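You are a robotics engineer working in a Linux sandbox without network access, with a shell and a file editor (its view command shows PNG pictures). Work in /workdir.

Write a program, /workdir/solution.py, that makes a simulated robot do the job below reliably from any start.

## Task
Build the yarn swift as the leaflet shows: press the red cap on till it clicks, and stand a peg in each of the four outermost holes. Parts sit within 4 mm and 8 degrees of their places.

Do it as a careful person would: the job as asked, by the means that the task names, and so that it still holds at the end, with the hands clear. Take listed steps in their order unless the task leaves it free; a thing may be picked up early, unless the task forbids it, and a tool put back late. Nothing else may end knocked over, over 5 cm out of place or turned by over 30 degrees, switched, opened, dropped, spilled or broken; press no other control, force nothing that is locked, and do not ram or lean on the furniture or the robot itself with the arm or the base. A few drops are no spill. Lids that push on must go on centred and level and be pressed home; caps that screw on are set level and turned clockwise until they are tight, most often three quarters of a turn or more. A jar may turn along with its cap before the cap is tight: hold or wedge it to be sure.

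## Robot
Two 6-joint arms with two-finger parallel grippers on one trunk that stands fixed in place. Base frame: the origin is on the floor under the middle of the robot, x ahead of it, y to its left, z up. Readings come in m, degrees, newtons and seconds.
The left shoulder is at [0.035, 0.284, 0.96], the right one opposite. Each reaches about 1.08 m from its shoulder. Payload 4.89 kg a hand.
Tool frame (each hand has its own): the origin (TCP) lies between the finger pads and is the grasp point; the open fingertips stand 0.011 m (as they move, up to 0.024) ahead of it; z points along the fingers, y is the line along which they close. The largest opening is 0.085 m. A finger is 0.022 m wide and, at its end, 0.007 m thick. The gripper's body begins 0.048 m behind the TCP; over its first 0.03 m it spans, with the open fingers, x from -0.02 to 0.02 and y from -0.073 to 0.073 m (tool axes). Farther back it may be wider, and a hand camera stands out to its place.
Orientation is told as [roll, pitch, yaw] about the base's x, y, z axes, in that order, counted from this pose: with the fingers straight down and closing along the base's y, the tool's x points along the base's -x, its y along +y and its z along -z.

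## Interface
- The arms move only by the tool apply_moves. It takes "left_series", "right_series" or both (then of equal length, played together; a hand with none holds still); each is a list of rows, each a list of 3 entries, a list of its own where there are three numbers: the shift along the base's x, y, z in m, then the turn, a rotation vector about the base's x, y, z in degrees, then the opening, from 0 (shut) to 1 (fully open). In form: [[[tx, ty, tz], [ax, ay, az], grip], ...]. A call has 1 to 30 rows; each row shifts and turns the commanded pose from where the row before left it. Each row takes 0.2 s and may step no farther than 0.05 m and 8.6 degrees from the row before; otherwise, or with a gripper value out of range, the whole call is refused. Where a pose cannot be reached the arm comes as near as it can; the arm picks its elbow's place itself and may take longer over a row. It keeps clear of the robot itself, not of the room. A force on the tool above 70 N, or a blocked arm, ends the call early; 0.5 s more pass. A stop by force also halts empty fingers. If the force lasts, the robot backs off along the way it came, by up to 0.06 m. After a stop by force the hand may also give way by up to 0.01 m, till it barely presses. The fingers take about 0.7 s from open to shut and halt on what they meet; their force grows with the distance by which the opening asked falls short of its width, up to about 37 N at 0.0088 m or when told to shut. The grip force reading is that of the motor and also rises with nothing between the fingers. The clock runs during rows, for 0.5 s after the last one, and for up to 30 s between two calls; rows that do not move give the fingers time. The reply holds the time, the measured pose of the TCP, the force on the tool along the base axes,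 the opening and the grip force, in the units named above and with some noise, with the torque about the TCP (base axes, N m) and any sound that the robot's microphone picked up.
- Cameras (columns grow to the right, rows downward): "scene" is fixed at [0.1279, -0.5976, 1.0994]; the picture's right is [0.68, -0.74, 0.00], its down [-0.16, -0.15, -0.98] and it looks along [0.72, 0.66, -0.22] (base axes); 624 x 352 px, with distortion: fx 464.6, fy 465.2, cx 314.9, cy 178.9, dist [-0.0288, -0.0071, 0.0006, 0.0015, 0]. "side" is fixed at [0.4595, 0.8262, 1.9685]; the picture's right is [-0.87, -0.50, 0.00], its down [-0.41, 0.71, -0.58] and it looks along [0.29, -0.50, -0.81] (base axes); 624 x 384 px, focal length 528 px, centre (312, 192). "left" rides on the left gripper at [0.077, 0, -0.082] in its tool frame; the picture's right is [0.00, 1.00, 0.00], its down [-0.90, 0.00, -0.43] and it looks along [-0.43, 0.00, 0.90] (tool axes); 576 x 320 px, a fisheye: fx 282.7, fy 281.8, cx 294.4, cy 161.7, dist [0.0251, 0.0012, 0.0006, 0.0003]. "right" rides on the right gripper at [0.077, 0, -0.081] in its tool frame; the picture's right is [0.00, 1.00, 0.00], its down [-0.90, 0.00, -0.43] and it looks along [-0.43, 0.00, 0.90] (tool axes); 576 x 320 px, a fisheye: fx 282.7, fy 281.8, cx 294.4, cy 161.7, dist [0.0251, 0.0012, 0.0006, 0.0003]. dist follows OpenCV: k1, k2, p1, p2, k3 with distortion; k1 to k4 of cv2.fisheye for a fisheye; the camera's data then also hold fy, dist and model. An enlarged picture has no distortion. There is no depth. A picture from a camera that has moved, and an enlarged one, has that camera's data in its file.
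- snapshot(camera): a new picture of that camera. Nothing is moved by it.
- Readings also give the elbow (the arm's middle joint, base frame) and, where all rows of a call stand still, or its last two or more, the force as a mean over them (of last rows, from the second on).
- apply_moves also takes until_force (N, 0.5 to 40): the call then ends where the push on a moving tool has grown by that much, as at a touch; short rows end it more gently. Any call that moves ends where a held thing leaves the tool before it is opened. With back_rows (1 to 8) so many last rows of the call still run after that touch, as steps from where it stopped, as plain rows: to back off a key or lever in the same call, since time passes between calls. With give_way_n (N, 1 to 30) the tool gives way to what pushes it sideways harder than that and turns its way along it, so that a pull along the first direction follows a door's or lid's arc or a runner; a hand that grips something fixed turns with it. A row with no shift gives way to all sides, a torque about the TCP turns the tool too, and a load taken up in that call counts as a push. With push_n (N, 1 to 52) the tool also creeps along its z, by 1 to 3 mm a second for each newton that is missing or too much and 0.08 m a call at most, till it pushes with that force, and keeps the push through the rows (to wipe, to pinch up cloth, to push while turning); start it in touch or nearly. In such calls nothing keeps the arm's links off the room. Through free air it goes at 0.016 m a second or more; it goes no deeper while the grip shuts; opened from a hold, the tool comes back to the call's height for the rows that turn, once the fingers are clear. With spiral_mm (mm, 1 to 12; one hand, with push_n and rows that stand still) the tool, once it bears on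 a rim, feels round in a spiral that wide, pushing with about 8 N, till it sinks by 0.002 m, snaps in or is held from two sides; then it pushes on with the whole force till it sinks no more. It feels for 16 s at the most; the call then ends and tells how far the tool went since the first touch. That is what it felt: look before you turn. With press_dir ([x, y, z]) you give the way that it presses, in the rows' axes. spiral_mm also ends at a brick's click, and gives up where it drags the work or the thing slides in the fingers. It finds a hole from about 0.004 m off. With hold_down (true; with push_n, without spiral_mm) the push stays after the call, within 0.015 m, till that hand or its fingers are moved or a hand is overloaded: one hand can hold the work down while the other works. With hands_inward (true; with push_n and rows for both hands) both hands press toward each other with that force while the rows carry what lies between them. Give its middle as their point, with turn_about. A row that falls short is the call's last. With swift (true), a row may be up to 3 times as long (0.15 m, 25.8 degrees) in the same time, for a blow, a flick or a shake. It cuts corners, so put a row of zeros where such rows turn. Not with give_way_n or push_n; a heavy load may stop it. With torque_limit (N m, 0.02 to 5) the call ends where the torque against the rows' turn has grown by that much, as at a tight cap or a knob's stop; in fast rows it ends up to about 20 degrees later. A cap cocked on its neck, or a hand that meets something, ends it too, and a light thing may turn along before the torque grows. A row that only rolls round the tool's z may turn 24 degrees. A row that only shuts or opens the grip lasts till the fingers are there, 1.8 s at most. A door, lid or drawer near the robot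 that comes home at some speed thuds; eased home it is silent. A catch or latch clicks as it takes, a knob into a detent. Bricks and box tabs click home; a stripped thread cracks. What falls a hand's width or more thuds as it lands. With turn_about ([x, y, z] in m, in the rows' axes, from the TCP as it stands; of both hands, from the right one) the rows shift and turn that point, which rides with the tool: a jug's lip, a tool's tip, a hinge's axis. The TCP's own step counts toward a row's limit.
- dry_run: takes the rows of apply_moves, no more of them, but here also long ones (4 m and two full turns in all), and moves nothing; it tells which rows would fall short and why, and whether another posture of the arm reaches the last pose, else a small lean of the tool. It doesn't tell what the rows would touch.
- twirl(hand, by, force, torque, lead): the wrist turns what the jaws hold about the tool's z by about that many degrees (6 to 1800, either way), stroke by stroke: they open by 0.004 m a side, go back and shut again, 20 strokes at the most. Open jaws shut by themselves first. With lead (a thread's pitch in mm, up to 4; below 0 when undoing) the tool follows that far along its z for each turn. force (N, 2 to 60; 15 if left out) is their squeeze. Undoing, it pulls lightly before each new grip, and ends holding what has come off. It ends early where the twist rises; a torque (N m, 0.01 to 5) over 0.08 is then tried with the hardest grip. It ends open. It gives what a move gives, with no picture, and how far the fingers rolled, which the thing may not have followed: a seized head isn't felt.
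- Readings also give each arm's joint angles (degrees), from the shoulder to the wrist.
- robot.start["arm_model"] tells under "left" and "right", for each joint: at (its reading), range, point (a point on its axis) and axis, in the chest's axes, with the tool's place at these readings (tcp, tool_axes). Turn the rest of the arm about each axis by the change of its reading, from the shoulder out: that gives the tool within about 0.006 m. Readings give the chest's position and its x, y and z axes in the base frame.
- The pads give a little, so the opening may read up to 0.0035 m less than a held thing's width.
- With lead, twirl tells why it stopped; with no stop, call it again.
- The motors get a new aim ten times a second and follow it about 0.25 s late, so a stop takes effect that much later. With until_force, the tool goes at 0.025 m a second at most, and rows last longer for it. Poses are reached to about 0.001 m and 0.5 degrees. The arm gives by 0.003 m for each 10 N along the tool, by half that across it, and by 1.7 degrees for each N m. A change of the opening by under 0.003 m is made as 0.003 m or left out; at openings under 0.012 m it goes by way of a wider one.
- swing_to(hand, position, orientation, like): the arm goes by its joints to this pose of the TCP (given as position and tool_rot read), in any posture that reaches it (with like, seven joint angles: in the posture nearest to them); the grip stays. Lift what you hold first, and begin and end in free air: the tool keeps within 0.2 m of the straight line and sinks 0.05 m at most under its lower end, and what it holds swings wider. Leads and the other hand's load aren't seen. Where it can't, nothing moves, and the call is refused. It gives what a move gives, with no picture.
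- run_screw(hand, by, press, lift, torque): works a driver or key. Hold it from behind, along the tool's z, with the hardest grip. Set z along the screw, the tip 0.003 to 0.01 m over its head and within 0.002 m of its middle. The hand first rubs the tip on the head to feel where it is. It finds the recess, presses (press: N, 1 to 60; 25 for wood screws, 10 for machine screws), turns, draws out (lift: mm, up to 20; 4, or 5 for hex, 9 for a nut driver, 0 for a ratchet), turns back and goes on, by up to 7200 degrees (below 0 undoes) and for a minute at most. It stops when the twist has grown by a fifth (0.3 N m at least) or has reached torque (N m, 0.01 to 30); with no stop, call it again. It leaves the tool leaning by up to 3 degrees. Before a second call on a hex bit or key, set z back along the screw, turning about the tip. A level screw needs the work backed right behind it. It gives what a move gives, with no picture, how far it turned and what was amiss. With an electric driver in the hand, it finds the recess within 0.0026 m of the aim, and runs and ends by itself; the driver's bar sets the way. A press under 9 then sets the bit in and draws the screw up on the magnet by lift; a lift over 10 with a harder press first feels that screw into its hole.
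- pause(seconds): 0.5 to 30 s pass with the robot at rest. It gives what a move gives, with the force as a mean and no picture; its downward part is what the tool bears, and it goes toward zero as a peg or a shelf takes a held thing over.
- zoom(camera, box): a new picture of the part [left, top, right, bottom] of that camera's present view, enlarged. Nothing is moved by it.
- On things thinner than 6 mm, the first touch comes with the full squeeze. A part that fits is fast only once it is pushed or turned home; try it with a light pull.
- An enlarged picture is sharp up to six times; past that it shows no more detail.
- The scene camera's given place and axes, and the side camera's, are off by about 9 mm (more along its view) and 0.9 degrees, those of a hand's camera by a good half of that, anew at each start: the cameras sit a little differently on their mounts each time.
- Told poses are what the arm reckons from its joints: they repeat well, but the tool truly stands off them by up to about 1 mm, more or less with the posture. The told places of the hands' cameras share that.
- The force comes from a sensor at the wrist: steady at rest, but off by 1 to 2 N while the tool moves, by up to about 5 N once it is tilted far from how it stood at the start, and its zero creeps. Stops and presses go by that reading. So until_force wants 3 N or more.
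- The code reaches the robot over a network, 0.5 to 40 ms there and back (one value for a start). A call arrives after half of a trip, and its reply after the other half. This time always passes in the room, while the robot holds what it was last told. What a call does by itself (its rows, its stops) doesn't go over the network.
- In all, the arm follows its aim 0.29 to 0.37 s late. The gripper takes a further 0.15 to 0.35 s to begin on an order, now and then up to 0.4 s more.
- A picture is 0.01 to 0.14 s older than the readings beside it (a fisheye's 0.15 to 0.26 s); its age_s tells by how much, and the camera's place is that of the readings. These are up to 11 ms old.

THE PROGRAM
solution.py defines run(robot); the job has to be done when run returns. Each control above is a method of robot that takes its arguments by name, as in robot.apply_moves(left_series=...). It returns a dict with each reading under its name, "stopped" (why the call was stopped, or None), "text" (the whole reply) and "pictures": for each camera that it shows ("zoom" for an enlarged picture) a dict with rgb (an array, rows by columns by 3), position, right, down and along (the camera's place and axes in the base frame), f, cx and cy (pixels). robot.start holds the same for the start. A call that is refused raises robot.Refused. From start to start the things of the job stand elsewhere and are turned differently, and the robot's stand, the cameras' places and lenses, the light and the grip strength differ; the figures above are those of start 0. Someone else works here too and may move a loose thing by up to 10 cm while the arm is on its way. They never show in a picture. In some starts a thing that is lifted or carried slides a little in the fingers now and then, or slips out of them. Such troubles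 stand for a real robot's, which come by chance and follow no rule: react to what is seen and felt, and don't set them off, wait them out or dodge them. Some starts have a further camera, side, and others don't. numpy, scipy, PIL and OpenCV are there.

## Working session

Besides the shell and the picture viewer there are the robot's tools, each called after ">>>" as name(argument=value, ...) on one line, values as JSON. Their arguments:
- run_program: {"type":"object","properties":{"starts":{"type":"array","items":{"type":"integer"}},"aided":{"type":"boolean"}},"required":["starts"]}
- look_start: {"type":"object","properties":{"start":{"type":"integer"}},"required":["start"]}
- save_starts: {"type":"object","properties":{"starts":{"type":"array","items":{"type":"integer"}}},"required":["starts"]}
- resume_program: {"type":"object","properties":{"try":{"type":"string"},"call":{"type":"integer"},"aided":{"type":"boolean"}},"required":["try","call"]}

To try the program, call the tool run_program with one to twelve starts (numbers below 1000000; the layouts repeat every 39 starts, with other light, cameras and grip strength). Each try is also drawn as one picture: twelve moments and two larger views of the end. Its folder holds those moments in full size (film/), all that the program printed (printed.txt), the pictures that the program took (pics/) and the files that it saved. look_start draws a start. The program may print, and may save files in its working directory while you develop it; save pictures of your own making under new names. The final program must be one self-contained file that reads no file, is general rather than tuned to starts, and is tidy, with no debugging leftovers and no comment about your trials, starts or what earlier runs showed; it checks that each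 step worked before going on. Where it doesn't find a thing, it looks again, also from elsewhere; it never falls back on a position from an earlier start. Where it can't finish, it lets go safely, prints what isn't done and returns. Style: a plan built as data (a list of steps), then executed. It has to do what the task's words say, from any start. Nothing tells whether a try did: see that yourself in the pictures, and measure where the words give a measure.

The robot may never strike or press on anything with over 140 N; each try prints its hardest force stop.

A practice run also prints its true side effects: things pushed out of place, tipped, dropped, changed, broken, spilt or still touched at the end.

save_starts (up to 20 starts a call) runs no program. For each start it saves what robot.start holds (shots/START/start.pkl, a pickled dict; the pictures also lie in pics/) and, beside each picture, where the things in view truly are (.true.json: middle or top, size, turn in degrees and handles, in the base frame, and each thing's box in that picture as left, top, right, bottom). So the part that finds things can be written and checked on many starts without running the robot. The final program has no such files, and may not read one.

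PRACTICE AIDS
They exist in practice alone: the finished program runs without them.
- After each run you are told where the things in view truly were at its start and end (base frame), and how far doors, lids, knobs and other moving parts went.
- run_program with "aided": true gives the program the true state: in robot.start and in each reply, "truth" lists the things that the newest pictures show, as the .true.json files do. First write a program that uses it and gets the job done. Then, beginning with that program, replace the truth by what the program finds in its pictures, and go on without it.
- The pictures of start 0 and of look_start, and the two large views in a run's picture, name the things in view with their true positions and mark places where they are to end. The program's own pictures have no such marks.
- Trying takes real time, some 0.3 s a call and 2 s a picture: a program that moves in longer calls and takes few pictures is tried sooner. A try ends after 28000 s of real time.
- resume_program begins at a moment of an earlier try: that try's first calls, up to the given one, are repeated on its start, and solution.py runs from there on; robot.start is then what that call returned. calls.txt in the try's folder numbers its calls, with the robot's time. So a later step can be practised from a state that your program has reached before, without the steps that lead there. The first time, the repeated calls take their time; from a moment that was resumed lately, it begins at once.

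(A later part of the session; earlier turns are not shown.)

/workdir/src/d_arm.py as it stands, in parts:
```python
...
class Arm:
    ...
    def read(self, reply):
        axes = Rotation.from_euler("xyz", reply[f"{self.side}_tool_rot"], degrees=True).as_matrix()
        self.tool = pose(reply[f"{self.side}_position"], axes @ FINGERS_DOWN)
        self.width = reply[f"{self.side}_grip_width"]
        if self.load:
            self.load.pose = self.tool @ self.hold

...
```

>>> run_program(starts=[8,9,10,11,12,13,14,15,16,17,18,19], aided=true)

```text
start 8: the program ran to its end; ended at 637 s after 303 calls; force stops 0; side effects: none; picture: runs/012_start8/film.png
truly, at the start (base frame, m): cross foot middle [0.756, 0.207, 0.762], turned -176.0 degrees; swift hub middle [0.891, -0.182, 0.764], turned 38.0 degrees; brass collar middle [0.663, -0.279, 0.757], turned 90.0 degrees; swift arm middle [0.85, 0.313, 0.768], turned 0.0 degrees; swift arm middle [0.85, 0.377, 0.768], turned 0.0 degrees; yarn peg middle [0.825, -0.23, 0.803], turned -90.0 degrees; yarn peg middle [0.825, -0.28, 0.803], turned -90.0 degrees; yarn peg middle [0.825, -0.33, 0.803], turned -90.0 degrees; yarn peg middle [0.825, -0.38, 0.803], turned -90.0 degrees; spindle cap middle [0.779, -0.186, 0.76], turned 78.0 degrees
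truly, at the end (base frame, m): cross foot middle [0.833, -0.005, 0.763], turned -135.0 degrees; swift hub middle [0.833, -0.005, 0.792], turned 52.0 degrees; brass collar middle [0.833, -0.005, 0.833], turned 121.0 degrees; swift arm middle [0.833, -0.005, 0.816], turned -45.0 degrees; swift arm middle [0.833, -0.005, 0.816], turned 45.0 degrees; yarn peg middle [0.939, 0.101, 0.861], turned -61.0 degrees; yarn peg middle [0.939, -0.111, 0.861], turned -61.0 degrees; yarn peg middle [0.727, 0.101, 0.861], turned -48.0 degrees; yarn peg middle [0.725, -0.11, 0.861], turned -75.0 degrees; spindle cap middle [0.833, -0.005, 0.853], turned 79.0 degrees
The yarn swift is built.

start 9: the program ran to its end; ended at 628 s after 291 calls; force stops 0; side effects: none; picture: runs/012_start9/film.png
truly, at the start (base frame, m): cross foot middle [0.796, 0.211, 0.763], turned -169.0 degrees; swift hub middle [0.685, -0.309, 0.764], turned -112.0 degrees; brass collar middle [0.639, -0.185, 0.753], turned 48.0 degrees; swift arm middle [0.85, 0.363, 0.768], turned 0.0 degrees; swift arm middle [0.85, 0.427, 0.768], turned 0.0 degrees; yarn peg middle [0.825, -0.18, 0.803], turned -90.0 degrees; yarn peg middle [0.825, -0.23, 0.803], turned -90.0 degrees; yarn peg middle [0.825, -0.28, 0.803], turned -90.0 degrees; yarn peg middle [0.825, -0.33, 0.803], turned -90.0 degrees; spindle cap middle [0.899, -0.188, 0.76], turned -22.0 degrees
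truly, at the end (base frame, m): cross foot middle [0.832, 0.042, 0.763], turned -137.0 degrees; swift hub middle [0.832, 0.041, 0.792], turned -81.0 degrees; brass collar middle [0.832, 0.042, 0.833], turned 14.0 degrees; swift arm middle [0.832, 0.041, 0.816], turned -50.0 degrees; swift arm middle [0.832, 0.042, 0.816], turned 40.0 degrees; yarn peg middle [0.946, 0.138, 0.861], turned -63.0 degrees; yarn peg middle [0.718, -0.055, 0.861], turned -64.0 degrees; yarn peg middle [0.734, 0.156, 0.861], turned -78.0 degrees; yarn peg middle [0.929, -0.074, 0.861], turned -92.0 degrees; spindle cap middle [0.832, 0.042, 0.853], turned 42.0 degrees
The yarn swift is built.

start 10: the program ran to its end; ended at 610 s after 287 calls; force stops 0; side effects: none; picture: runs/012_start10/film.png
truly, at the start (base frame, m): cross foot middle [0.871, 0.233, 0.763], turned 162.0 degrees; swift hub middle [0.766, -0.136, 0.764], turned 61.0 degrees; brass collar middle [0.686, -0.082, 0.757], turned -178.0 degrees; swift arm middle [0.85, 0.363, 0.768], turned 0.0 degrees; swift arm middle [0.85, 0.427, 0.768], turned 0.0 degrees; yarn peg middle [0.825, -0.18, 0.803], turned -90.0 degrees; yarn peg middle [0.825, -0.23, 0.803], turned -90.0 degrees; yarn peg middle [0.825, -0.28, 0.803], turned -90.0 degrees; yarn peg middle [0.825, -0.33, 0.803], turned -90.0 degrees; spindle cap middle [0.929, -0.264, 0.76], turned -123.0 degrees
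truly, at the end (base frame, m): cross foot middle [0.835, 0.045, 0.763], turned -135.0 degrees; swift hub middle [0.836, 0.045, 0.792], turned 76.0 degrees; brass collar middle [0.835, 0.045, 0.833], turned 122.0 degrees; swift arm middle [0.835, 0.045, 0.816], turned -45.0 degrees; swift arm middle [0.835, 0.045, 0.816], turned 44.0 degrees; yarn peg middle [0.942, 0.151, 0.861], turned -79.0 degrees; yarn peg middle [0.728, -0.06, 0.861], turned -75.0 degrees; yarn peg middle [0.73, 0.152, 0.861], turned -74.0 degrees; yarn peg middle [0.941, -0.062, 0.861], turned -87.0 degrees; spindle cap middle [0.835, 0.045, 0.853], turned -61.0 degrees
The yarn swift is built.

start 11: the program ran to its end; ended at 628 s after 294 calls; force stops 0; side effects: none; picture: runs/012_start11/film.png
truly, at the start (base frame, m): cross foot middle [0.906, 0.249, 0.763], turned -1.0 degrees; swift hub middle [0.884, -0.355, 0.764], turned -65.0 degrees; brass collar middle [0.923, -0.263, 0.757], turned -128.0 degrees; swift arm middle [0.85, 0.363, 0.768], turned 0.0 degrees; swift arm middle [0.85, 0.427, 0.768], turned 0.0 degrees; yarn peg middle [0.825, -0.18, 0.803], turned -90.0 degrees; yarn peg middle [0.825, -0.23, 0.803], turned -90.0 degrees; yarn peg middle [0.825, -0.28, 0.803], turned -90.0 degrees; yarn peg middle [0.825, -0.33, 0.803], turned -90.0 degrees; spindle cap middle [0.909, -0.204, 0.76], turned 125.0 degrees; spindle foot middle [0.835, 0.045, 0.802], turned -45.0 degrees; yarn swift project board middle [0.84, 0.045, 0.753], turned -90.0 degrees
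truly, at the end (base frame, m): cross foot middle [0.836, 0.045, 0.763], turned 45.0 degrees; swift hub middle [0.835, 0.044, 0.792], turned -36.0 degrees; brass collar middle [0.836, 0.044, 0.833], turned -144.0 degrees; swift arm middle [0.836, 0.045, 0.816], turned -46.0 degrees; swift arm middle [0.836, 0.044, 0.816], turned 44.0 degrees; yarn peg middle [0.943, 0.149, 0.861], turned -73.0 degrees; yarn peg middle [0.729, -0.06, 0.861], turned -76.0 degrees; yarn peg middle [0.731, 0.152, 0.861], turned -73.0 degrees; yarn peg middle [0.94, -0.063, 0.861], turned -89.0 degrees; spindle cap middle [0.836, 0.044, 0.853], turned -160.0 degrees
The yarn swift is built.

start 12: the program ran to its end; ended at 765 s after 354 calls; force stops 0; side effects: none; picture: runs/012_start12/film.png
truly, at the start (base frame, m): cross foot middle [0.825, 0.185, 0.763], turned 0.0 degrees; swift hub middle [0.887, -0.425, 0.764], turned -51.0 degrees; brass collar middle [0.912, -0.318, 0.757], turned -81.0 degrees; swift arm middle [0.85, 0.263, 0.768], turned 0.0 degrees; swift arm middle [0.85, 0.327, 0.768], turned 0.0 degrees; yarn peg middle [0.825, -0.28, 0.803], turned -90.0 degrees; yarn peg middle [0.825, -0.33, 0.803], turned -90.0 degrees; yarn peg middle [0.825, -0.38, 0.803], turned -90.0 degrees; yarn peg middle [0.825, -0.43, 0.803], turned -90.0 degrees; spindle cap middle [0.75, -0.206, 0.76], turned 34.0 degrees; spindle foot middle [0.835, -0.055, 0.802], turned -45.0 degrees; yarn swift project board middle [0.84, -0.055, 0.753], turned -90.0 degrees
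truly, at the end (base frame, m): cross foot middle [0.836, -0.053, 0.763], turned 46.0 degrees; swift hub middle [0.836, -0.054, 0.792], turned -23.0 degrees; brass collar middle [0.836, -0.053, 0.833], turned -68.0 degrees; swift arm middle [0.836, -0.053, 0.816], turned -45.0 degrees; swift arm middle [0.836, -0.053, 0.816], turned 47.0 degrees; yarn peg middle [0.939, 0.056, 0.861], turned -47.0 degrees; yarn peg middle [0.943, -0.158, 0.861], turned -76.0 degrees; yarn peg middle [0.73, 0.052, 0.861], turned -62.0 degrees; yarn peg middle [0.734, -0.163, 0.861], turned -76.0 degrees; spindle cap middle [0.836, -0.054, 0.855], turned 109.0 degrees
slot the cross foot into the spindle foot: the cross foot left the fingers
The yarn swift is built.

start 13: the program ran to its end; ended at 686 s after 330 calls; force stops 0; side effects: none; picture: runs/012_start13/film.png
truly, at the start (base frame, m): cross foot middle [0.802, 0.161, 0.762], turned -9.0 degrees; swift hub middle [0.965, -0.346, 0.764], turned -4.0 degrees; brass collar middle [0.867, -0.432, 0.757], turned -159.0 degrees; swift arm middle [0.9, 0.313, 0.768], turned 0.0 degrees; swift arm middle [0.9, 0.377, 0.768], turned 0.0 degrees; yarn peg middle [0.875, -0.23, 0.803], turned -90.0 degrees; yarn peg middle [0.875, -0.28, 0.803], turned -90.0 degrees; yarn peg middle [0.875, -0.33, 0.803], turned -90.0 degrees; yarn peg middle [0.875, -0.38, 0.803], turned -90.0 degrees; spindle cap middle [0.811, -0.16, 0.76], turned -80.0 degrees
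truly, at the end (base frame, m): cross foot middle [0.886, -0.005, 0.763], turned 45.0 degrees; swift hub middle [0.887, -0.005, 0.792], turned 54.0 degrees; brass collar middle [0.887, -0.006, 0.833], turned 170.0 degrees; swift arm middle [0.886, -0.005, 0.816], turned -46.0 degrees; swift arm middle [0.887, -0.005, 0.816], turned 44.0 degrees; yarn peg middle [0.994, 0.099, 0.861], turned -63.0 degrees; yarn peg middle [0.99, -0.113, 0.861], turned -63.0 degrees; yarn peg middle [0.783, 0.104, 0.861], turned -48.0 degrees; yarn peg middle [0.779, -0.109, 0.861], turned -76.0 degrees; spindle cap middle [0.887, -0.005, 0.853], turned -50.0 degrees
slide the hub on: the hub is not where it was
The yarn swift is built.

start 14: the program ran to its end; ended at 611 s after 286 calls; force stops 0; side effects: none; picture: runs/012_start14/film.png
truly, at the start (base frame, m): cross foot middle [0.876, 0.276, 0.763], turned 12.0 degrees; swift hub middle [0.832, -0.389, 0.764], turned 129.0 degrees; brass collar middle [0.874, -0.286, 0.757], turned 165.0 degrees; swift arm middle [0.85, 0.363, 0.768], turned 0.0 degrees; swift arm middle [0.85, 0.427, 0.768], turned 0.0 degrees; yarn peg middle [0.825, -0.18, 0.803], turned -90.0 degrees; yarn peg middle [0.825, -0.23, 0.803], turned -90.0 degrees; yarn peg middle [0.825, -0.28, 0.803], turned -90.0 degrees; yarn peg middle [0.825, -0.33, 0.803], turned -90.0 degrees; spindle cap middle [0.708, -0.096, 0.76], turned -107.0 degrees; spindle foot middle [0.835, 0.045, 0.802], turned -45.0 degrees; yarn swift project board middle [0.84, 0.045, 0.753], turned -90.0 degrees
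truly, at the end (base frame, m): cross foot middle [0.835, 0.045, 0.763], turned 45.0 degrees; swift hub middle [0.834, 0.045, 0.792], turned -140.0 degrees; brass collar middle [0.835, 0.045, 0.833], turned -149.0 degrees; swift arm middle [0.835, 0.045, 0.816], turned -44.0 degrees; swift arm middle [0.835, 0.045, 0.816], turned 46.0 degrees; yarn peg middle [0.939, 0.153, 0.861], turned -73.0 degrees; yarn peg middle [0.731, -0.063, 0.861], turned -74.0 degrees; yarn peg middle [0.727, 0.149, 0.861], turned -72.0 degrees; yarn peg middle [0.942, -0.059, 0.861], turned -86.0 degrees; spindle cap middle [0.834, 0.045, 0.855], turned -166.0 degrees
The yarn swift is built.

start 15: the program ran to its end; ended at 570 s after 272 calls; force stops 0; side effects: none; picture: runs/012_start15/film.png
truly, at the start (base frame, m): cross foot middle [0.762, 0.24, 0.763], turned 169.0 degrees; swift hub middle [0.638, -0.253, 0.761], turned 142.0 degrees; brass collar middle [0.714, -0.119, 0.757], turned -42.0 degrees; swift arm middle [0.85, 0.363, 0.768], turned 0.0 degrees; swift arm middle [0.85, 0.427, 0.768], turned 0.0 degrees; yarn peg middle [0.825, -0.18, 0.803], turned -90.0 degrees; yarn peg middle [0.825, -0.23, 0.803], turned -90.0 degrees; yarn peg middle [0.825, -0.28, 0.803], turned -90.0 degrees; yarn peg middle [0.825, -0.33, 0.803], turned -90.0 degrees; spindle cap middle [0.797, -0.107, 0.76], turned 89.0 degrees
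truly, at the end (base frame, m): cross foot middle [0.835, 0.045, 0.763], turned -135.0 degrees; swift hub middle [0.835, 0.045, 0.792], turned 123.0 degrees; brass collar middle [0.834, 0.046, 0.833], turned -28.0 degrees; swift arm middle [0.834, 0.045, 0.816], turned -45.0 degrees; swift arm middle [0.834, 0.045, 0.816], turned 45.0 degrees; yarn peg middle [0.939, 0.152, 0.861], turned -72.0 degrees; yarn peg middle [0.729, -0.061, 0.861], turned -75.0 degrees; yarn peg middle [0.728, 0.151, 0.861], turned -73.0 degrees; yarn peg middle [0.941, -0.06, 0.861], turned -87.0 degrees; spindle cap middle [0.835, 0.045, 0.855], turned 105.0 degrees
The yarn swift is built.

start 16: the program ran to its end; ended at 735 s after 338 calls; force stops 0; side effects: none; picture: runs/012_start16/film.png
truly, at the start (base frame, m): cross foot middle [0.929, 0.245, 0.763], turned 178.0 degrees; swift hub middle [0.747, -0.101, 0.764], turned -49.0 degrees; brass collar middle [0.724, -0.026, 0.757], turned -51.0 degrees; swift arm middle [0.9, 0.413, 0.768], turned 0.0 degrees; swift arm middle [0.9, 0.477, 0.768], turned 0.0 degrees; yarn peg middle [0.875, -0.13, 0.803], turned -90.0 degrees; yarn peg middle [0.875, -0.18, 0.803], turned -90.0 degrees; yarn peg middle [0.875, -0.23, 0.803], turned -90.0 degrees; yarn peg middle [0.875, -0.28, 0.803], turned -90.0 degrees; spindle cap middle [0.937, -0.086, 0.76], turned -31.0 degrees; spindle foot middle [0.885, 0.095, 0.802], turned -45.0 degrees; yarn swift project board middle [0.89, 0.095, 0.753], turned -90.0 degrees
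truly, at the end (base frame, m): cross foot middle [0.885, 0.097, 0.763], turned -135.0 degrees; swift hub middle [0.885, 0.097, 0.792], turned -29.0 degrees; brass collar middle [0.885, 0.097, 0.833], turned -65.0 degrees; swift arm middle [0.885, 0.097, 0.816], turned -45.0 degrees; swift arm middle [0.884, 0.097, 0.816], turned 46.0 degrees; yarn peg middle [0.989, 0.204, 0.861], turned -59.0 degrees; yarn peg middle [0.78, -0.011, 0.861], turned -72.0 degrees; yarn peg middle [0.778, 0.202, 0.861], turned -73.0 degrees; yarn peg middle [0.991, -0.009, 0.861], turned -89.0 degrees; spindle cap middle [0.885, 0.097, 0.853], turned -16.0 degrees
The yarn swift is built.

start 17: the program ran to its end; ended at 609 s after 273 calls; force stops 0; side effects: none; picture: runs/012_start17/film.png
truly, at the start (base frame, m): cross foot middle [0.66, -0.003, 0.763], turned -100.0 degrees; swift hub middle [0.662, -0.295, 0.764], turned -112.0 degrees; brass collar middle [0.927, -0.232, 0.757], turned 33.0 degrees; swift arm middle [0.85, 0.363, 0.768], turned 0.0 degrees; swift arm middle [0.85, 0.427, 0.768], turned 0.0 degrees; yarn peg middle [0.825, -0.18, 0.803], turned -90.0 degrees; yarn peg middle [0.825, -0.23, 0.803], turned -90.0 degrees; yarn peg middle [0.825, -0.28, 0.803], turned -90.0 degrees; yarn peg middle [0.825, -0.33, 0.803], turned -90.0 degrees; spindle cap middle [0.778, -0.347, 0.76], turned 69.0 degrees; spindle foot middle [0.835, 0.045, 0.802], turned -45.0 degrees
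truly, at the end (base frame, m): cross foot middle [0.836, 0.045, 0.763], turned 48.0 degrees; swift hub middle [0.837, 0.045, 0.792], turned -94.0 degrees; brass collar middle [0.836, 0.045, 0.833], turned 20.0 degrees; swift arm middle [0.836, 0.045, 0.816], turned -45.0 degrees; swift arm middle [0.835, 0.045, 0.816], turned 45.0 degrees; yarn peg middle [0.941, 0.151, 0.861], turned -73.0 degrees; yarn peg middle [0.729, -0.061, 0.861], turned -75.0 degrees; yarn peg middle [0.729, 0.15, 0.861], turned -72.0 degrees; yarn peg middle [0.942, -0.061, 0.861], turned -87.0 degrees; spindle cap middle [0.836, 0.045, 0.855], turned 87.0 degrees
The yarn swift is built.

start 18: the program ran to its end; ended at 638 s after 320 calls; force stops 0; side effects: none; picture: runs/012_start18/film.png
truly, at the start (base frame, m): cross foot middle [0.841, 0.28, 0.763], turned -164.0 degrees; swift hub middle [0.778, -0.059, 0.764], turned -55.0 degrees; brass collar middle [0.945, -0.163, 0.757], turned -88.0 degrees; swift arm middle [0.9, 0.413, 0.768], turned 0.0 degrees; swift arm middle [0.9, 0.477, 0.768], turned 0.0 degrees; yarn peg middle [0.875, -0.13, 0.803], turned -90.0 degrees; yarn peg middle [0.875, -0.18, 0.803], turned -90.0 degrees; yarn peg middle [0.875, -0.23, 0.803], turned -90.0 degrees; yarn peg middle [0.875, -0.28, 0.803], turned -90.0 degrees; spindle cap middle [0.762, -0.23, 0.76], turned -34.0 degrees; spindle foot middle [0.885, 0.095, 0.802], turned -45.0 degrees; yarn swift project board middle [0.89, 0.095, 0.753], turned -90.0 degrees
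truly, at the end (base frame, m): cross foot middle [0.884, 0.095, 0.763], turned -135.0 degrees; swift hub middle [0.886, 0.095, 0.792], turned -39.0 degrees; brass collar middle [0.886, 0.095, 0.833], turned -43.0 degrees; swift arm middle [0.886, 0.094, 0.816], turned -45.0 degrees; swift arm middle [0.885, 0.094, 0.816], turned 45.0 degrees; yarn peg middle [0.991, 0.2, 0.861], turned -58.0 degrees; yarn peg middle [0.779, -0.011, 0.861], turned -74.0 degrees; yarn peg middle [0.78, 0.201, 0.861], turned -73.0 degrees; yarn peg middle [0.991, -0.013, 0.861], turned -73.0 degrees; spindle cap middle [0.885, 0.095, 0.855], turned -4.0 degrees
slot the cross foot into the spindle foot: the cross foot is not where it was
The yarn swift is built.

start 19: the program ran to its end; ended at 645 s after 301 calls; force stops 0; side effects: none; picture: runs/012_start19/film.png
truly, at the start (base frame, m): cross foot middle [0.875, 0.235, 0.763], turned 0.0 degrees; swift hub middle [0.941, -0.253, 0.764], turned 41.0 degrees; brass collar middle [0.726, -0.168, 0.757], turned 119.0 degrees; swift arm middle [0.9, 0.313, 0.768], turned 0.0 degrees; swift arm middle [0.9, 0.377, 0.768], turned 0.0 degrees; yarn peg middle [0.875, -0.23, 0.803], turned -90.0 degrees; yarn peg middle [0.875, -0.28, 0.803], turned -90.0 degrees; yarn peg middle [0.875, -0.33, 0.803], turned -90.0 degrees; yarn peg middle [0.875, -0.38, 0.803], turned -90.0 degrees; spindle cap middle [0.674, -0.374, 0.753], turned 98.0 degrees
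truly, at the end (base frame, m): cross foot middle [0.885, -0.005, 0.763], turned 45.0 degrees; swift hub middle [0.885, -0.005, 0.792], turned 71.0 degrees; brass collar middle [0.885, -0.005, 0.833], turned 104.0 degrees; swift arm middle [0.885, -0.005, 0.816], turned -44.0 degrees; swift arm middle [0.886, -0.005, 0.816], turned 46.0 degrees; yarn peg middle [0.99, 0.103, 0.861], turned -78.0 degrees; yarn peg middle [0.993, -0.11, 0.861], turned -56.0 degrees; yarn peg middle [0.778, 0.1, 0.861], turned -46.0 degrees; yarn peg middle [0.782, -0.114, 0.861], turned -74.0 degrees; spindle cap middle [0.885, -0.005, 0.853], turned -109.0 degrees
The yarn swift is built.
```

```bash
cd /workdir; for s in 8 9 12 14 15 17 18; do echo == $s; grep -E "heard|PRESS_CAP|until_force': (18|27|36)" runs/012_start$s/debug.txt | sed -e 's/  */ /g' | cut -c1-260; done
```

```text
== 8
[ 396.6 #189] PRESS_CAP 
[ 406.0 #195] move right 17 {'until_force': 18} [838.3 -4.4 890.1] F [-0.5, -0.4, 2.0] T [0.03, -0.02, 0.0] w 0.0 ['heard: snap', 'stopped in row 13 (right hand): TOUCH']
== 9
[ 402.6 #187] PRESS_CAP 
[ 412.1 #193] move right 17 {'until_force': 18} [836.6 43.3 890.3] F [0.0, -0.9, 2.1] T [0.13, 0.07, -0.01] w 0.0 ['heard: snap', 'stopped in row 13 (right hand): TOUCH']
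== 12
[ 522.9 #245] move right 1 {} [836. -54.3 867.4] F [1.0, 0.7, 0.5] T [-0.1, 0.11, 0.02] w 0.04 ['heard: snap']
== 14
[ 408.5 #192] move left 1 {} [830.6 46.1 871.2] F [0.8, 0.1, 0.1] T [-0.01, 0.11, 0.0] w 0.04 ['heard: snap']
== 15
[ 371.0 #182] move left 1 {} [832. 46.2 872.6] F [-0.1, 0.0, 0.2] T [0.0, -0.01, 0.03] w 0.04 ['heard: snap']
== 17
[ 411.6 #186] move right 1 {} [832.8 43.3 870.7] F [-0.2, 0.5, 1.1] T [-0.1, 0.0, 0.0] w 0.04 ['heard: snap']
== 18
[ 438.7 #226] move left 1 {} [881.3 96.1 870.2] F [0.8, -0.4, -0.7] T [0.05, 0.08, 0.01] w 0.0405 ['heard: snap']
```

```bash
cd /workdir && for s in 12 14 15 17 18 10 11 13 16 19; do echo == $s; awk '/TRANSFER cap/{c=1} /TRANSFER peg/{c=0} c' runs/012_start$s/debug.txt | awk '/THREAD/{c=1} c' | grep -E "move|THREAD|CAP \[" | sed -e 's/  */ /g' -e "s/'until_force'/uf/; s/stopped in row/stop/; s/ d \[.*|/ |/" | cut -c1-200 | tail -9; done; grep -h "heard" runs/012_start14/calls.txt | head; sed -n 190,194p runs/012_start14/calls.txt | cut -c1-300
```

```text
== 12
[ 518.5 #243] THREAD [836.13 -54.36 868.22] y15 l0
[ 521.6 #244] move right 12 {uf: 5} [835.9 -54.2 868.8] F [0.5, 0.4, 2.3] T [-0.09, 0.03, 0.02] w 0.026 []
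[ 522.9 #245] move right 1 {} [836. -54.3 867.4] F [1.0, 0.7, 0.5] T [-0.1, 0.11, 0.02] w 0.04 ['heard: snap']
[ 525.7 #248] fit103 CAP [248] sup 0.99 [835.53 -54.52 851.97] yaw 75.0 tilt 0.3 | spindle cap err [-0.47 -0.52 -3.03] yaw 109.0 tilt 0 0.1s
== 14
[ 404.2 #190] THREAD [830.7 46.28 872.34] y-15 l10
[ 407.2 #191] move left 12 {uf: 5} [830.3 46.1 872.7] F [0.5, -0.1, 2.7] T [0.04, 0.07, 0.01] w 0.026 []
[ 408.5 #192] move left 1 {} [830.6 46.1 871.2] F [0.8, 0.1, 0.1] T [-0.01, 0.11, 0.0] w 0.04 ['heard: snap']
[ 411.2 #195] fit84 CAP [195] sup 0.96 [833.82 44.56 854.86] yaw -59.5 tilt 0.1 | spindle cap err [-0.18 -0.44 -0.14] yaw -166.0 tilt 0 0.2s
== 15
[ 366.7 #180] THREAD [831.8 46.38 873.93] y-15 l10
[ 369.7 #181] move left 12 {uf: 5} [832.2 46.2 874.6] F [-0.1, -0.3, 3.2] T [0.04, 0.02, 0.04] w 0.026 []
[ 371.0 #182] move left 1 {} [832. 46.2 872.6] F [-0.1, 0.0, 0.2] T [0.0, -0.01, 0.03] w 0.04 ['heard: snap']
[ 373.7 #185] fit83 CAP [185] sup 0.97 [834.92 45.87 856.68] yaw 15.0 tilt 0.0 | spindle cap err [-0.08 0.87 1.68] yaw 105.0 tilt 0 0.1s
== 17
[ 407.4 #184] THREAD [832.56 43.81 871.5 ] y18 l10
[ 410.4 #185] move right 12 {uf: 5} [833. 43.5 871.7] F [-0.2, 0.9, 3.8] T [-0.15, -0.03, -0.01] w 0.0256 []
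[ 411.6 #186] move right 1 {} [832.8 43.3 870.7] F [-0.2, 0.5, 1.1] T [-0.1, 0.0, 0.0] w 0.04 ['heard: snap']
[ 414.3 #189] fit83 CAP [189] sup 0.97 [835.41 44.23 852.55] yaw 17.5 tilt 0.2 | spindle cap err [-0.59 -0.77 -2.45] yaw 87.0 tilt 0 0.3s
== 18
[ 434.5 #224] THREAD [881.47 96.14 871.09] y-15 l15
[ 437.5 #225] move left 12 {uf: 5} [881.3 96. 871.4] F [0.5, -1.1, 2.1] T [0.14, 0.01, 0.05] w 0.0255 []
[ 438.7 #226] move left 1 {} [881.3 96.1 870.2] F [0.8, -0.4, -0.7] T [0.05, 0.08, 0.01] w 0.0405 ['heard: snap']
[ 441.3 #229] fit92 CAP [229] sup 0.89 [885.21 94.42 854. ] yaw 30.1 tilt 0.1 | spindle cap err [ 0.21 -0.58 -1. ] yaw -4.0 tilt 0 0.1s
== 10
[ 378.3 #182] THREAD [830.98 43.65 871.7 ] y15 l10
[ 381.4 #183] move right 12 {uf: 5} [831.2 43.7 873.1] F [-0.4, -0.4, 4.2] T [0.02, 0.04, 0.02] w 0.0256 []
[ 383.1 #184] move right 1 {} [831.2 43.7 873.2] F [0.0, -0.2, -0.3] T [0.02, 0.01, 0.02] w 0.0408 []
[ 385.8 #187] fit86 CAP [187] sup 0.97 [835.68 46.36 854.54] yaw 60.1 tilt 0.2 | spindle cap err [ 0.68 1.36 -0.46] yaw -61.0 tilt 0 0.3s
[ 387.2 #189] fit87 CAP [189] sup 0.98 [835.56 46.05 854.57] yaw 60.1 tilt 0.2 | spindle cap err [ 0.56 1.05 -0.43] yaw -61.0 tilt 0 0.2s
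[ 390.2 #191] move right 1 {} [840.9 47.9 921.7] F [-0.1, -0.4, 0.4] T [0.05, 0.02, 0.03] w 0.0 []
[ 392.3 #192] move right 7 {uf: 5} [840.8 47.9 896.7] F [-0.3, -0.7, 0.6] T [0.09, 0.0, 0.03] w 0.0 []
[ 395.6 #193] move right 17 {uf: 18} [840.9 48.1 890.2] F [0.1, -0.5, 1.9] T [0.06, 0.01, 0.02] w 0.0 ['heard: snap', 'stop 14 (right hand): TOUCH']
[ 398.7 #195] move right 1 {} [841. 47.8 940. ] F [0.0, -0.4, -0.5] T [0.06, 0.01, 0.01] w 0.04 []
== 11
[ 407.4 #193] THREAD [831.01 43.11 874.11] y30 l10
[ 410.8 #194] move right 12 {uf: 5} [831.7 43.5 875.7] F [0.8, -0.7, 2.8] T [0.06, 0.14, 0.03] w 0.0256 ['stop 12 (right hand): TOUCH']
[ 412.1 #195] move right 1 {} [831.7 43.5 875.6] F [0.3, -0.5, 1.5] T [0.04, 0.06, 0.01] w 0.0396 []
[ 414.8 #198] fit87 CAP [198] sup 0.97 [834.11 46.81 856.4 ] yaw 75.4 tilt 0.3 | spindle cap err [-1.89 2.81 1.4 ] yaw -160.0 tilt 0 0.3s
[ 416.3 #200] fit88 CAP [200] sup 0.98 [834.13 46.56 855.97] yaw 75.4 tilt 0.3 | spindle cap err [-1.87 2.56 0.97] yaw -160.0 tilt 0 0.2s
[ 419.2 #202] move right 1 {} [838.6 49.9 923.9] F [1.1, -0.9, 1.2] T [0.09, 0.16, 0.02] w 0.0 []
[ 421.3 #203] move right 7 {uf: 5} [838.6 49.6 898.5] F [0.5, -1.2, 1.7] T [0.14, 0.07, 0.03] w 0.0 []
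[ 424.9 #204] move right 17 {uf: 18} [838.4 49.8 890.4] F [0.2, -1.1, 3.4] T [0.09, 0.12, 0.0] w 0.0 ['heard: snap', 'stop 15 (right hand): TOUCH']
[ 428.0 #206] move right 1 {} [838.7 49.8 939.8] F [0.4, -0.9, 1.4] T [0.09, 0.07, 0.0] w 0.04 []
== 13
[ 464.0 #223] THREAD [882.38 -4.58 873.88] y-15 l15
[ 467.2 #224] move left 12 {uf: 5} [881.8 -4.7 875.7] F [-0.4, -0.3, 1.3] T [0.12, 0.06, 0.02] w 0.026 ['stop 12 (left hand): TOUCH']
[ 468.5 #225] move left 1 {} [881.8 -4.6 875.7] F [0.1, -0.7, 0.8] T [0.1, 0.02, 0.03] w 0.0397 []
[ 471.3 #228] fit94 CAP [228] sup 0.99 [886.19 -6.07 855.41] yaw 30.0 tilt 0.1 | spindle cap err [-0.81 -0.07 0.41] yaw -50.0 tilt 0 0.1s
[ 472.9 #230] fit95 CAP [230] sup 0.98 [885.79 -5.81 855.51] yaw 30.0 tilt 0.2 | spindle cap err [-1.21 0.19 0.51] yaw -50.0 tilt 0 0.2s
[ 475.9 #232] move left 1 {} [886.1 -5.8 923.4] F [0.7, -0.6, 0.4] T [0.08, 0.09, 0.02] w 0.0 []
[ 478.0 #233] move left 7 {uf: 5} [886.6 -6.4 898.7] F [0.5, -0.6, 0.6] T [0.07, 0.07, 0.03] w 0.0 []
[ 481.5 #234] move left 17 {uf: 18} [886.7 -6.2 891.1] F [-0.3, -0.2, 3.5] T [0.02, 0.01, 0.0] w 0.0 ['heard: snap', 'stop 15 (left hand): TOUCH']
[ 484.8 #236] move left 1 {} [886.4 -6.3 940.8] F [-0.4, -0.8, -0.6] T [0.09, -0.09, 0.01] w 0.0399 []
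== 16
[ 427.5 #199] move right 12 {uf: 5} [878.1 92.9 869.7] F [2.0, 0.8, 1.9] T [-0.02, 0.11, 0.01] w 0.0256 []
[ 429.0 #200] move right 1 {} [878. 92.9 869.2] F [0.5, 0.5, 0.5] T [-0.04, 0.1, 0.01] w 0.0403 []
[ 431.8 #203] fit94 CAP [203] sup 0.96 [886.05 97.13 848.83] yaw 15.2 tilt 0.3 | spindle cap err [ 1.05 0.13 -6.17] yaw -16.0 tilt 0 0.2s
[ 433.6 #204] move left 1 {} [ 499.5 499.9 1080.1] F [-0.4, -0.4, -0.3] T [0.06, -0.09, -0.02] w 0.0397 []
[ 443.0 #207] fit95 CAP [207] sup 0.98 [883.68 96.94 850.75] yaw 15.2 tilt 0.1 | spindle cap err [-1.32 -0.06 -4.25] yaw -16.0 tilt 0 0.3s
[ 446.0 #209] move left 1 {} [886.8 92.6 918.6] F [-1.0, 0.1, -0.6] T [0.0, -0.18, -0.01] w 0.0 []
[ 448.1 #210] move left 7 {uf: 5} [887.1 92.5 893. ] F [-1.2, -0.1, -0.2] T [0.03, -0.2, 0.02] w 0.0 []
[ 451.1 #211] move left 17 {uf: 18} [887. 92.6 890.1] F [-0.8, -0.3, 2.7] T [0.01, -0.17, 0.01] w 0.0 ['heard: snap', 'stop 12 (left hand): TOUCH']
[ 454.3 #213] move left 1 {} [887.2 92.7 939.4] F [-0.9, 0.1, -0.7] T [-0.03, -0.16, -0.02] w 0.04 []
== 19
[ 410.2 #187] move right 12 {uf: 5} [876.8 -19.6 870.8] F [-1.7, -2.1, 3.0] T [0.12, -0.13, -0.1] w 0.0256 []
[ 411.5 #188] move right 1 {} [876.9 -18.9 868. ] F [-0.7, -0.2, -0.3] T [0.09, -0.11, -0.11] w 0.0404 []
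[ 414.2 #191] fit84 CAP [191] sup 0.99 [883.92 -4.76 854.37] yaw -119.8 tilt 0.2 | spindle cap err [-1.08 0.24 -0.63] yaw -109.0 tilt 0 0.2s
[ 416.0 #192] move left 1 {} [ 499.6 499.2 1079.3] F [-0.3, 0.4, 0.9] T [-0.05, -0.03, 0.01] w 0.04 []
[ 425.8 #195] fit85 CAP [195] sup 0.94 [884.41 -5.34 854.98] yaw -119.8 tilt 0.2 | spindle cap err [-0.59 -0.34 -0.02] yaw -109.0 tilt 0 0.3s
[ 428.9 #197] move left 1 {} [884.6 -6.4 923.7] F [0.2, 1.3, 1.2] T [-0.13, 0.1, -0.04] w 0.0 []
[ 431.0 #198] move left 7 {uf: 5} [884.7 -6.4 897.9] F [0.2, 0.9, 1.9] T [-0.06, 0.12, -0.03] w 0.0 []
[ 434.5 #199] move left 17 {uf: 18} [884.8 -6.9 890.9] F [-1.1, 0.8, 3.9] T [-0.05, -0.05, 0.01] w 0.0 ['heard: snap', 'stop 15 (left hand): TOUCH']
[ 437.9 #201] move left 1 {} [884.4 -6.8 940.6] F [-0.2, 1.0, 0.3] T [-0.11, 0.01, -0.03] w 0.04 []
190 404.2 s apply_moves
191 407.2 s apply_moves
192 408.5 s apply_moves
193 410.2 s apply_moves
194 411.2 s apply_moves
```

```bash
cd /workdir && cat > exp_cap.py <<'E'
import numpy as np
def run(robot):
    def mv(rows,**k):
        r=robot.apply_moves(left_series=rows,**k)
        cap=[t for t in r.get('truth',[]) if t['name']=='spindle cap']
        print(k,r['left_position'],r['left_contact_force'],r['left_grip_width'],[l for l in r['text'].split('\n') if l.startswith(('heard','stopped'))],cap and cap[0]['centre']); return r
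    def look():
        r=robot.snapshot(camera='left'); print('   ',[ (t['name'],t['centre'],t.get('tilt')) for t in r['truth'] if t['name'] in('spindle cap','brass collar','cross foot')])
    Z=[0,0,0]; g=.47
    print([k for k in robot.start]); look()
    if MODE=='pull':
        mv([[Z,Z,0]]); mv([[Z,Z,0]]*3)
        for i in range(6): mv([[[0,0,.0012],Z,0]]+[[Z,Z,0]]*3); look()
    else:
        mv([[[0,0,.02],Z,g]]*2); mv([[[.009,-.0025,0],Z,0]]); mv([[Z,Z,0]]*3)
        for f in (5,10,18,30):
            mv([[[0,0,-.0015],Z,0]]*30,until_force=f); mv([[[0,0,.004],Z,0]]); look()
E
(echo "MODE='pull'"; cat exp_cap.py) > solution.py
```

```text
(no output)
```

>>> resume_program(try="012_start14", call=192, aided=true)

```text
start 14: the program ran to its end; ended at 420 s after 15 calls; force stops 0; side effects: swift cap is still touched; picture: runs/013_start14/film.png
truly, at the start (base frame, m): cross foot middle [0.876, 0.276, 0.763], turned 12.0 degrees; swift hub middle [0.832, -0.389, 0.764], turned 129.0 degrees; brass collar middle [0.874, -0.286, 0.757], turned 165.0 degrees; swift arm middle [0.85, 0.363, 0.768], turned 0.0 degrees; swift arm middle [0.85, 0.427, 0.768], turned 0.0 degrees; yarn peg middle [0.825, -0.18, 0.803], turned -90.0 degrees; yarn peg middle [0.825, -0.23, 0.803], turned -90.0 degrees; yarn peg middle [0.825, -0.28, 0.803], turned -90.0 degrees; yarn peg middle [0.825, -0.33, 0.803], turned -90.0 degrees; spindle cap middle [0.708, -0.096, 0.76], turned -107.0 degrees; spindle foot middle [0.835, 0.045, 0.802], turned -45.0 degrees; yarn swift project board middle [0.84, 0.045, 0.753], turned -90.0 degrees
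truly, at the end (base frame, m): cross foot middle [0.835, 0.045, 0.767], turned 45.0 degrees; swift hub middle [0.834, 0.045, 0.796], turned -140.0 degrees; brass collar middle [0.834, 0.046, 0.837], turned -150.0 degrees; swift arm middle [0.834, 0.045, 0.82], turned -44.0 degrees; swift arm middle [0.835, 0.045, 0.82], turned 46.0 degrees; yarn peg middle [0.825, -0.18, 0.803], turned -90.0 degrees; yarn peg middle [0.825, -0.23, 0.803], turned -90.0 degrees; yarn peg middle [0.825, -0.28, 0.803], turned -90.0 degrees; yarn peg middle [0.825, -0.33, 0.803], turned -90.0 degrees; spindle cap middle [0.834, 0.045, 0.859], turned -166.0 degrees; spindle foot middle [0.834, 0.045, 0.806], turned -45.0 degrees; yarn swift project board middle [0.84, 0.045, 0.753], turned -90.0 degrees; yarn swift leaflet middle [1.157, 0.117, 0.873], turned -88.0 degrees
['stopped', 'text', 'time', 'left_position', 'left_tool_rot', 'left_contact_force', 'left_mean force', 'left_wrist_torque', 'left_grip_width', 'left_grip_force', 'left_joint angles', 'left_elbow', 'right_position', 'right_tool_rot', 'right_contact_force', 'right_mean force', 'right_wrist_torque', 'right_grip_width', 'right_grip_force', 'right_joint angles', 'right_elbow', "left joints allow a turn about the tool's z of", 'chest position', 'chest axes', 'heard', 'truth', 'pictures', 'arm_model']
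    [('cross foot', [0.835, 0.045, 0.763], 0), ('brass collar', [0.834, 0.046, 0.833], 0), ('spindle cap', [0.834, 0.045, 0.855], 0)]
{} [0.8305, 0.0461, 0.8712] [0.6, 0.1, 0.2] 0.026 [] [0.834, 0.045, 0.855]
{} [0.8305, 0.0461, 0.8712] [1.0, 0.3, -0.1] 0.026 [] [0.834, 0.045, 0.855]
{} [0.8305, 0.0461, 0.8712] [0.7, 0.0, -2.7] 0.026 [] [0.834, 0.045, 0.855]
    [('cross foot', [0.835, 0.045, 0.763], 0), ('brass collar', [0.834, 0.046, 0.833], 0), ('spindle cap', [0.834, 0.045, 0.855], 0)]
{} [0.8307, 0.0461, 0.8712] [1.1, -0.1, -5.9] 0.026 [] [0.834, 0.045, 0.855]
    [('cross foot', [0.835, 0.045, 0.763], 0), ('brass collar', [0.834, 0.046, 0.833], 0), ('spindle cap', [0.834, 0.045, 0.855], 0)]
{} [0.831, 0.0461, 0.8716] [0.9, -0.2, -7.9] 0.026 [] [0.835, 0.045, 0.855]
    [('cross foot', [0.835, 0.045, 0.763], 0), ('brass collar', [0.835, 0.046, 0.833], 0), ('spindle cap', [0.835, 0.045, 0.855], 0)]
{} [0.8305, 0.0463, 0.8733] [1.0, -0.1, -7.3] 0.026 [] [0.834, 0.045, 0.857]
    [('cross foot', [0.835, 0.045, 0.765], 0), ('brass collar', [0.834, 0.046, 0.835], 0), ('spindle cap', [0.834, 0.045, 0.857], 0)]
{} [0.8309, 0.0464, 0.8747] [0.6, -0.3, -7.0] 0.026 [] [0.835, 0.045, 0.858]
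    [('cross foot', [0.835, 0.045, 0.766], 0), ('brass collar', [0.835, 0.046, 0.837], 0), ('spindle cap', [0.835, 0.045, 0.858], 0)]
{} [0.8302, 0.0463, 0.8756] [1.0, 0.0, -7.4] 0.026 [] [0.834, 0.045, 0.859]
    [('cross foot', [0.835, 0.045, 0.767], 0), ('brass collar', [0.834, 0.046, 0.837], 0), ('spindle cap', [0.834, 0.045, 0.859], 0)]
```

```bash
cd /workdir && (echo "MODE='press'"; cat exp_cap.py) > solution.py
```

```text
(no output)
```

>>> resume_program(try="012_start14", call=192, aided=true)

```text
start 14: the program ran to its end; ended at 429 s after 16 calls; force stops 0; side effects: none; picture: runs/014_start14/film.png
truly, at the start (base frame, m): cross foot middle [0.876, 0.276, 0.763], turned 12.0 degrees; swift hub middle [0.832, -0.389, 0.764], turned 129.0 degrees; brass collar middle [0.874, -0.286, 0.757], turned 165.0 degrees; swift arm middle [0.85, 0.363, 0.768], turned 0.0 degrees; swift arm middle [0.85, 0.427, 0.768], turned 0.0 degrees; yarn peg middle [0.825, -0.18, 0.803], turned -90.0 degrees; yarn peg middle [0.825, -0.23, 0.803], turned -90.0 degrees; yarn peg middle [0.825, -0.28, 0.803], turned -90.0 degrees; yarn peg middle [0.825, -0.33, 0.803], turned -90.0 degrees; spindle cap middle [0.708, -0.096, 0.76], turned -107.0 degrees; spindle foot middle [0.835, 0.045, 0.802], turned -45.0 degrees; yarn swift project board middle [0.84, 0.045, 0.753], turned -90.0 degrees
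truly, at the end (base frame, m): cross foot middle [0.835, 0.045, 0.763], turned 45.0 degrees; swift hub middle [0.834, 0.045, 0.792], turned -140.0 degrees; brass collar middle [0.834, 0.046, 0.833], turned -150.0 degrees; swift arm middle [0.835, 0.045, 0.816], turned -44.0 degrees; swift arm middle [0.835, 0.045, 0.816], turned 46.0 degrees; yarn peg middle [0.825, -0.18, 0.803], turned -90.0 degrees; yarn peg middle [0.825, -0.23, 0.803], turned -90.0 degrees; yarn peg middle [0.825, -0.28, 0.803], turned -90.0 degrees; yarn peg middle [0.825, -0.33, 0.803], turned -90.0 degrees; spindle cap middle [0.834, 0.045, 0.855], turned -166.0 degrees; spindle foot middle [0.835, 0.045, 0.802], turned -45.0 degrees; yarn swift project board middle [0.84, 0.045, 0.753], turned -90.0 degrees; yarn swift leaflet middle [1.157, 0.117, 0.873], turned -88.0 degrees
ght_position', 'right_tool_rot', 'right_contact_force', 'right_mean force', 'right_wrist_torque', 'right_grip_width', 'right_grip_force', 'right_joint angles', 'right_elbow', "left joints allow a turn about the tool's z of", 'chest position', 'chest axes', 'heard', 'truth', 'pictures', 'arm_model']
    [('cross foot', [0.835, 0.045, 0.763], 0), ('brass collar', [0.834, 0.046, 0.833], 0), ('spindle cap', [0.834, 0.045, 0.855], 0)]
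{} [0.8306, 0.0461, 0.9115] [0.7, 0.3, -0.7] 0.04 [] [0.834, 0.045, 0.855]
{} [0.8391, 0.0438, 0.9111] [0.5, 0.3, 0.1] 0.0 [] [0.834, 0.045, 0.855]
{} [0.8391, 0.0438, 0.9111] [0.3, 0.3, 0.2] 0.0 [] [0.834, 0.045, 0.855]
{'until_force': 5} [0.8392, 0.0438, 0.8915] [0.9, -0.2, 1.7] 0.0 ["stopped in row 17 (left hand): the force on the tool changed by as much as was asked; the commanded pose now lies on the row's line, as far along as the tool got"] [0.834, 0.045, 0.855]
{} [0.8391, 0.0438, 0.8955] [0.8, -0.1, 0.1] 0.0 [] [0.834, 0.045, 0.855]
    [('cross foot', [0.835, 0.045, 0.763], 0), ('brass collar', [0.834, 0.046, 0.833], 0), ('spindle cap', [0.834, 0.045, 0.855], 0)]
{'until_force': 10} [0.8393, 0.0437, 0.8916] [0.8, 0.5, 1.1] 0.0 ["stopped in row 9 (left hand): the force on the tool changed by as much as was asked; the commanded pose now lies on the row's line, as far along as the tool got"] [0.834, 0.045, 0.855]
{} [0.8392, 0.0439, 0.8949] [0.9, 0.1, -0.6] 0.0 [] [0.834, 0.045, 0.855]
    [('cross foot', [0.835, 0.045, 0.763], 0), ('brass collar', [0.834, 0.046, 0.833], 0), ('spindle cap', [0.834, 0.045, 0.855], 0)]
{'until_force': 18} [0.8391, 0.0437, 0.8915] [0.4, 0.7, 1.6] 0.0 ["stopped in row 11 (left hand): the force on the tool changed by as much as was asked; the commanded pose now lies on the row's line, as far along as the tool got"] [0.834, 0.045, 0.855]
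{} [0.8392, 0.0436, 0.8945] [0.2, 0.2, -0.1] 0.0 [] [0.834, 0.045, 0.855]
    [('cross foot', [0.835, 0.045, 0.763], 0), ('brass collar', [0.834, 0.046, 0.833], 0), ('spindle cap', [0.834, 0.045, 0.855], 0)]
{'until_force': 30} [0.8391, 0.0436, 0.8917] [-0.6, -0.4, 2.5] 0.0 ["stopped in row 17 (left hand): the force on the tool changed by as much as was asked; the commanded pose now lies on the row's line, as far along as the tool got"] [0.834, 0.045, 0.855]
{} [0.8394, 0.0438, 0.8943] [1.0, -0.4, 0.2] 0.0 [] [0.834, 0.045, 0.855]
    [('cross foot', [0.835, 0.045, 0.763], 0), ('brass collar', [0.834, 0.046, 0.833], 0), ('spindle cap', [0.834, 0.045, 0.855], 0)]
```

```bash
cd /workdir && cat > t_stat.py <<'E'
import re,sys,glob,collections,numpy as np
for d in sorted(sum((glob.glob(f'runs/{a}*') for a in sys.argv[1:]),[]),key=lambda d:(d[5:8],int(d.split('start')[1]))):
    L=open(d+'/debug.txt').read().split('\n'); E=collections.defaultdict(list); side=None; part=None; ev=[]
    for l in L:
        m=re.search(r'MEASURE_SWIFT (\w+)',l)
        if m: side=m[1]
        m=re.search(r'SPINDLE_FOOT \[\d+, \d+\].*err \[([^\]]*)\]',l)
        if m and side: E[side].append(np.array(m[1].split(),float))
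        m=re.search(r'TRANSFER (.*?) (left|right)',l)
        if m: part=m[1]
        if 'spiral_mm' in l: ev.append('S:'+part)
        if "3.5}" in l and 'TOUCH' in l: ev.append('P:'+part)
        if re.search(r'-> (thread|plug|set_down) False',l): ev.append('FAIL:'+part)
        if 'heard: pop' in l: ev.append('POP')
        if 'heard: thud' in l: ev.append('thud')
        if 'ALIGN' in l: ev.append('ALIGN')
    cal=[float(x) for x in re.findall(r'CAL [\d.]+ \[.* ([\d.]+) *\] yaw','\n'.join(L))]
    print(d[5:],'cal z',np.round(np.array(cal)-763,1),' '.join(f"{k[0]} {np.round(np.mean(v,0),1)}" for k,v in sorted(E.items())),ev, L[-2].split()[-1][:4])
E
python3 t_stat.py 012
```

```text
012_start8 cal z [-1.3  2.3] l [ 1.  -0.5  1.4] r [-0.6 -0.6 -0.4] ['S:cross foot', 'S:upper arm', 'P:peg 2'] 1072
012_start9 cal z [-1.   1.3] l [ 0.8 -0.4  1. ] r [-0.8 -2.2 -0.2] ['S:cross foot', 'S:lower arm'] 1051
012_start10 cal z [-0.3 -0.7] l [ 0.1  0.2 -0.7] r [ 0.4  1.2 -0.5] ['S:lower arm'] 1015
012_start11 cal z [ 1.1 -0.9] l [-1.3 -1.6 -0.9] r [-1.8  2.8  0.4] ['S:lower arm', 'S:upper arm'] 1043
012_start12 cal z [-2.9 -2.8] l [ 0.1  0.2 -2.7] r [ 0.2 -0.6 -2.7] ['S:lower arm', 'S:upper arm', 'ALIGN'] 1267
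012_start13 cal z [-2.   0.9] l [-0.2 -0.5 -0.1] r [-0.6 -0.  -1.3] ['S:lower arm', 'S:upper arm'] 1130
012_start14 cal z [-0.3  0.4] l [-0.7 -0.2  0.2] r [-0.4  0.3 -0.2] ['S:cross foot', 'S:upper arm', 'P:peg 2'] 1018
012_start15 cal z [-0.5  2.2] l [0.4 1.  1.7] r [ 1.1 -1.4  0.2] ['S:cross foot', 'S:upper arm'] 964.
012_start16 cal z [-5.8 -3.7] l [-0.6 -0.5 -3.6] r [-0.1 -1.3 -4.4] ['S:cross foot', 'S:hub', 'FAIL:hub', 'S:lower arm', 'P:peg 4', 'P:peg 4', 'P:peg 4', 'P:peg 4', 'P:peg 4', 'P:peg 4', 'P:peg 4', 'FAIL:peg 4', 'P:peg 4', 'P:peg 1'] 1263
012_start17 cal z [-2.4 -0.2] l [ 0.5 -2.3 -0.6] r [-0.9 -1.  -1.7] ['S:lower arm', 'S:upper arm'] 1024
012_start18 cal z [-1.4 -0.4] l [ 0.8 -0.5 -0.6] r [ 0.7 -0.5 -1. ] [] 1049
012_start19 cal z [0.1 0.2] l [-0.3 -0.6  0.2] r [-0.4  0.6 -0.1] ['S:upper arm', 'P:peg 3', 'P:peg 3'] 1090
```

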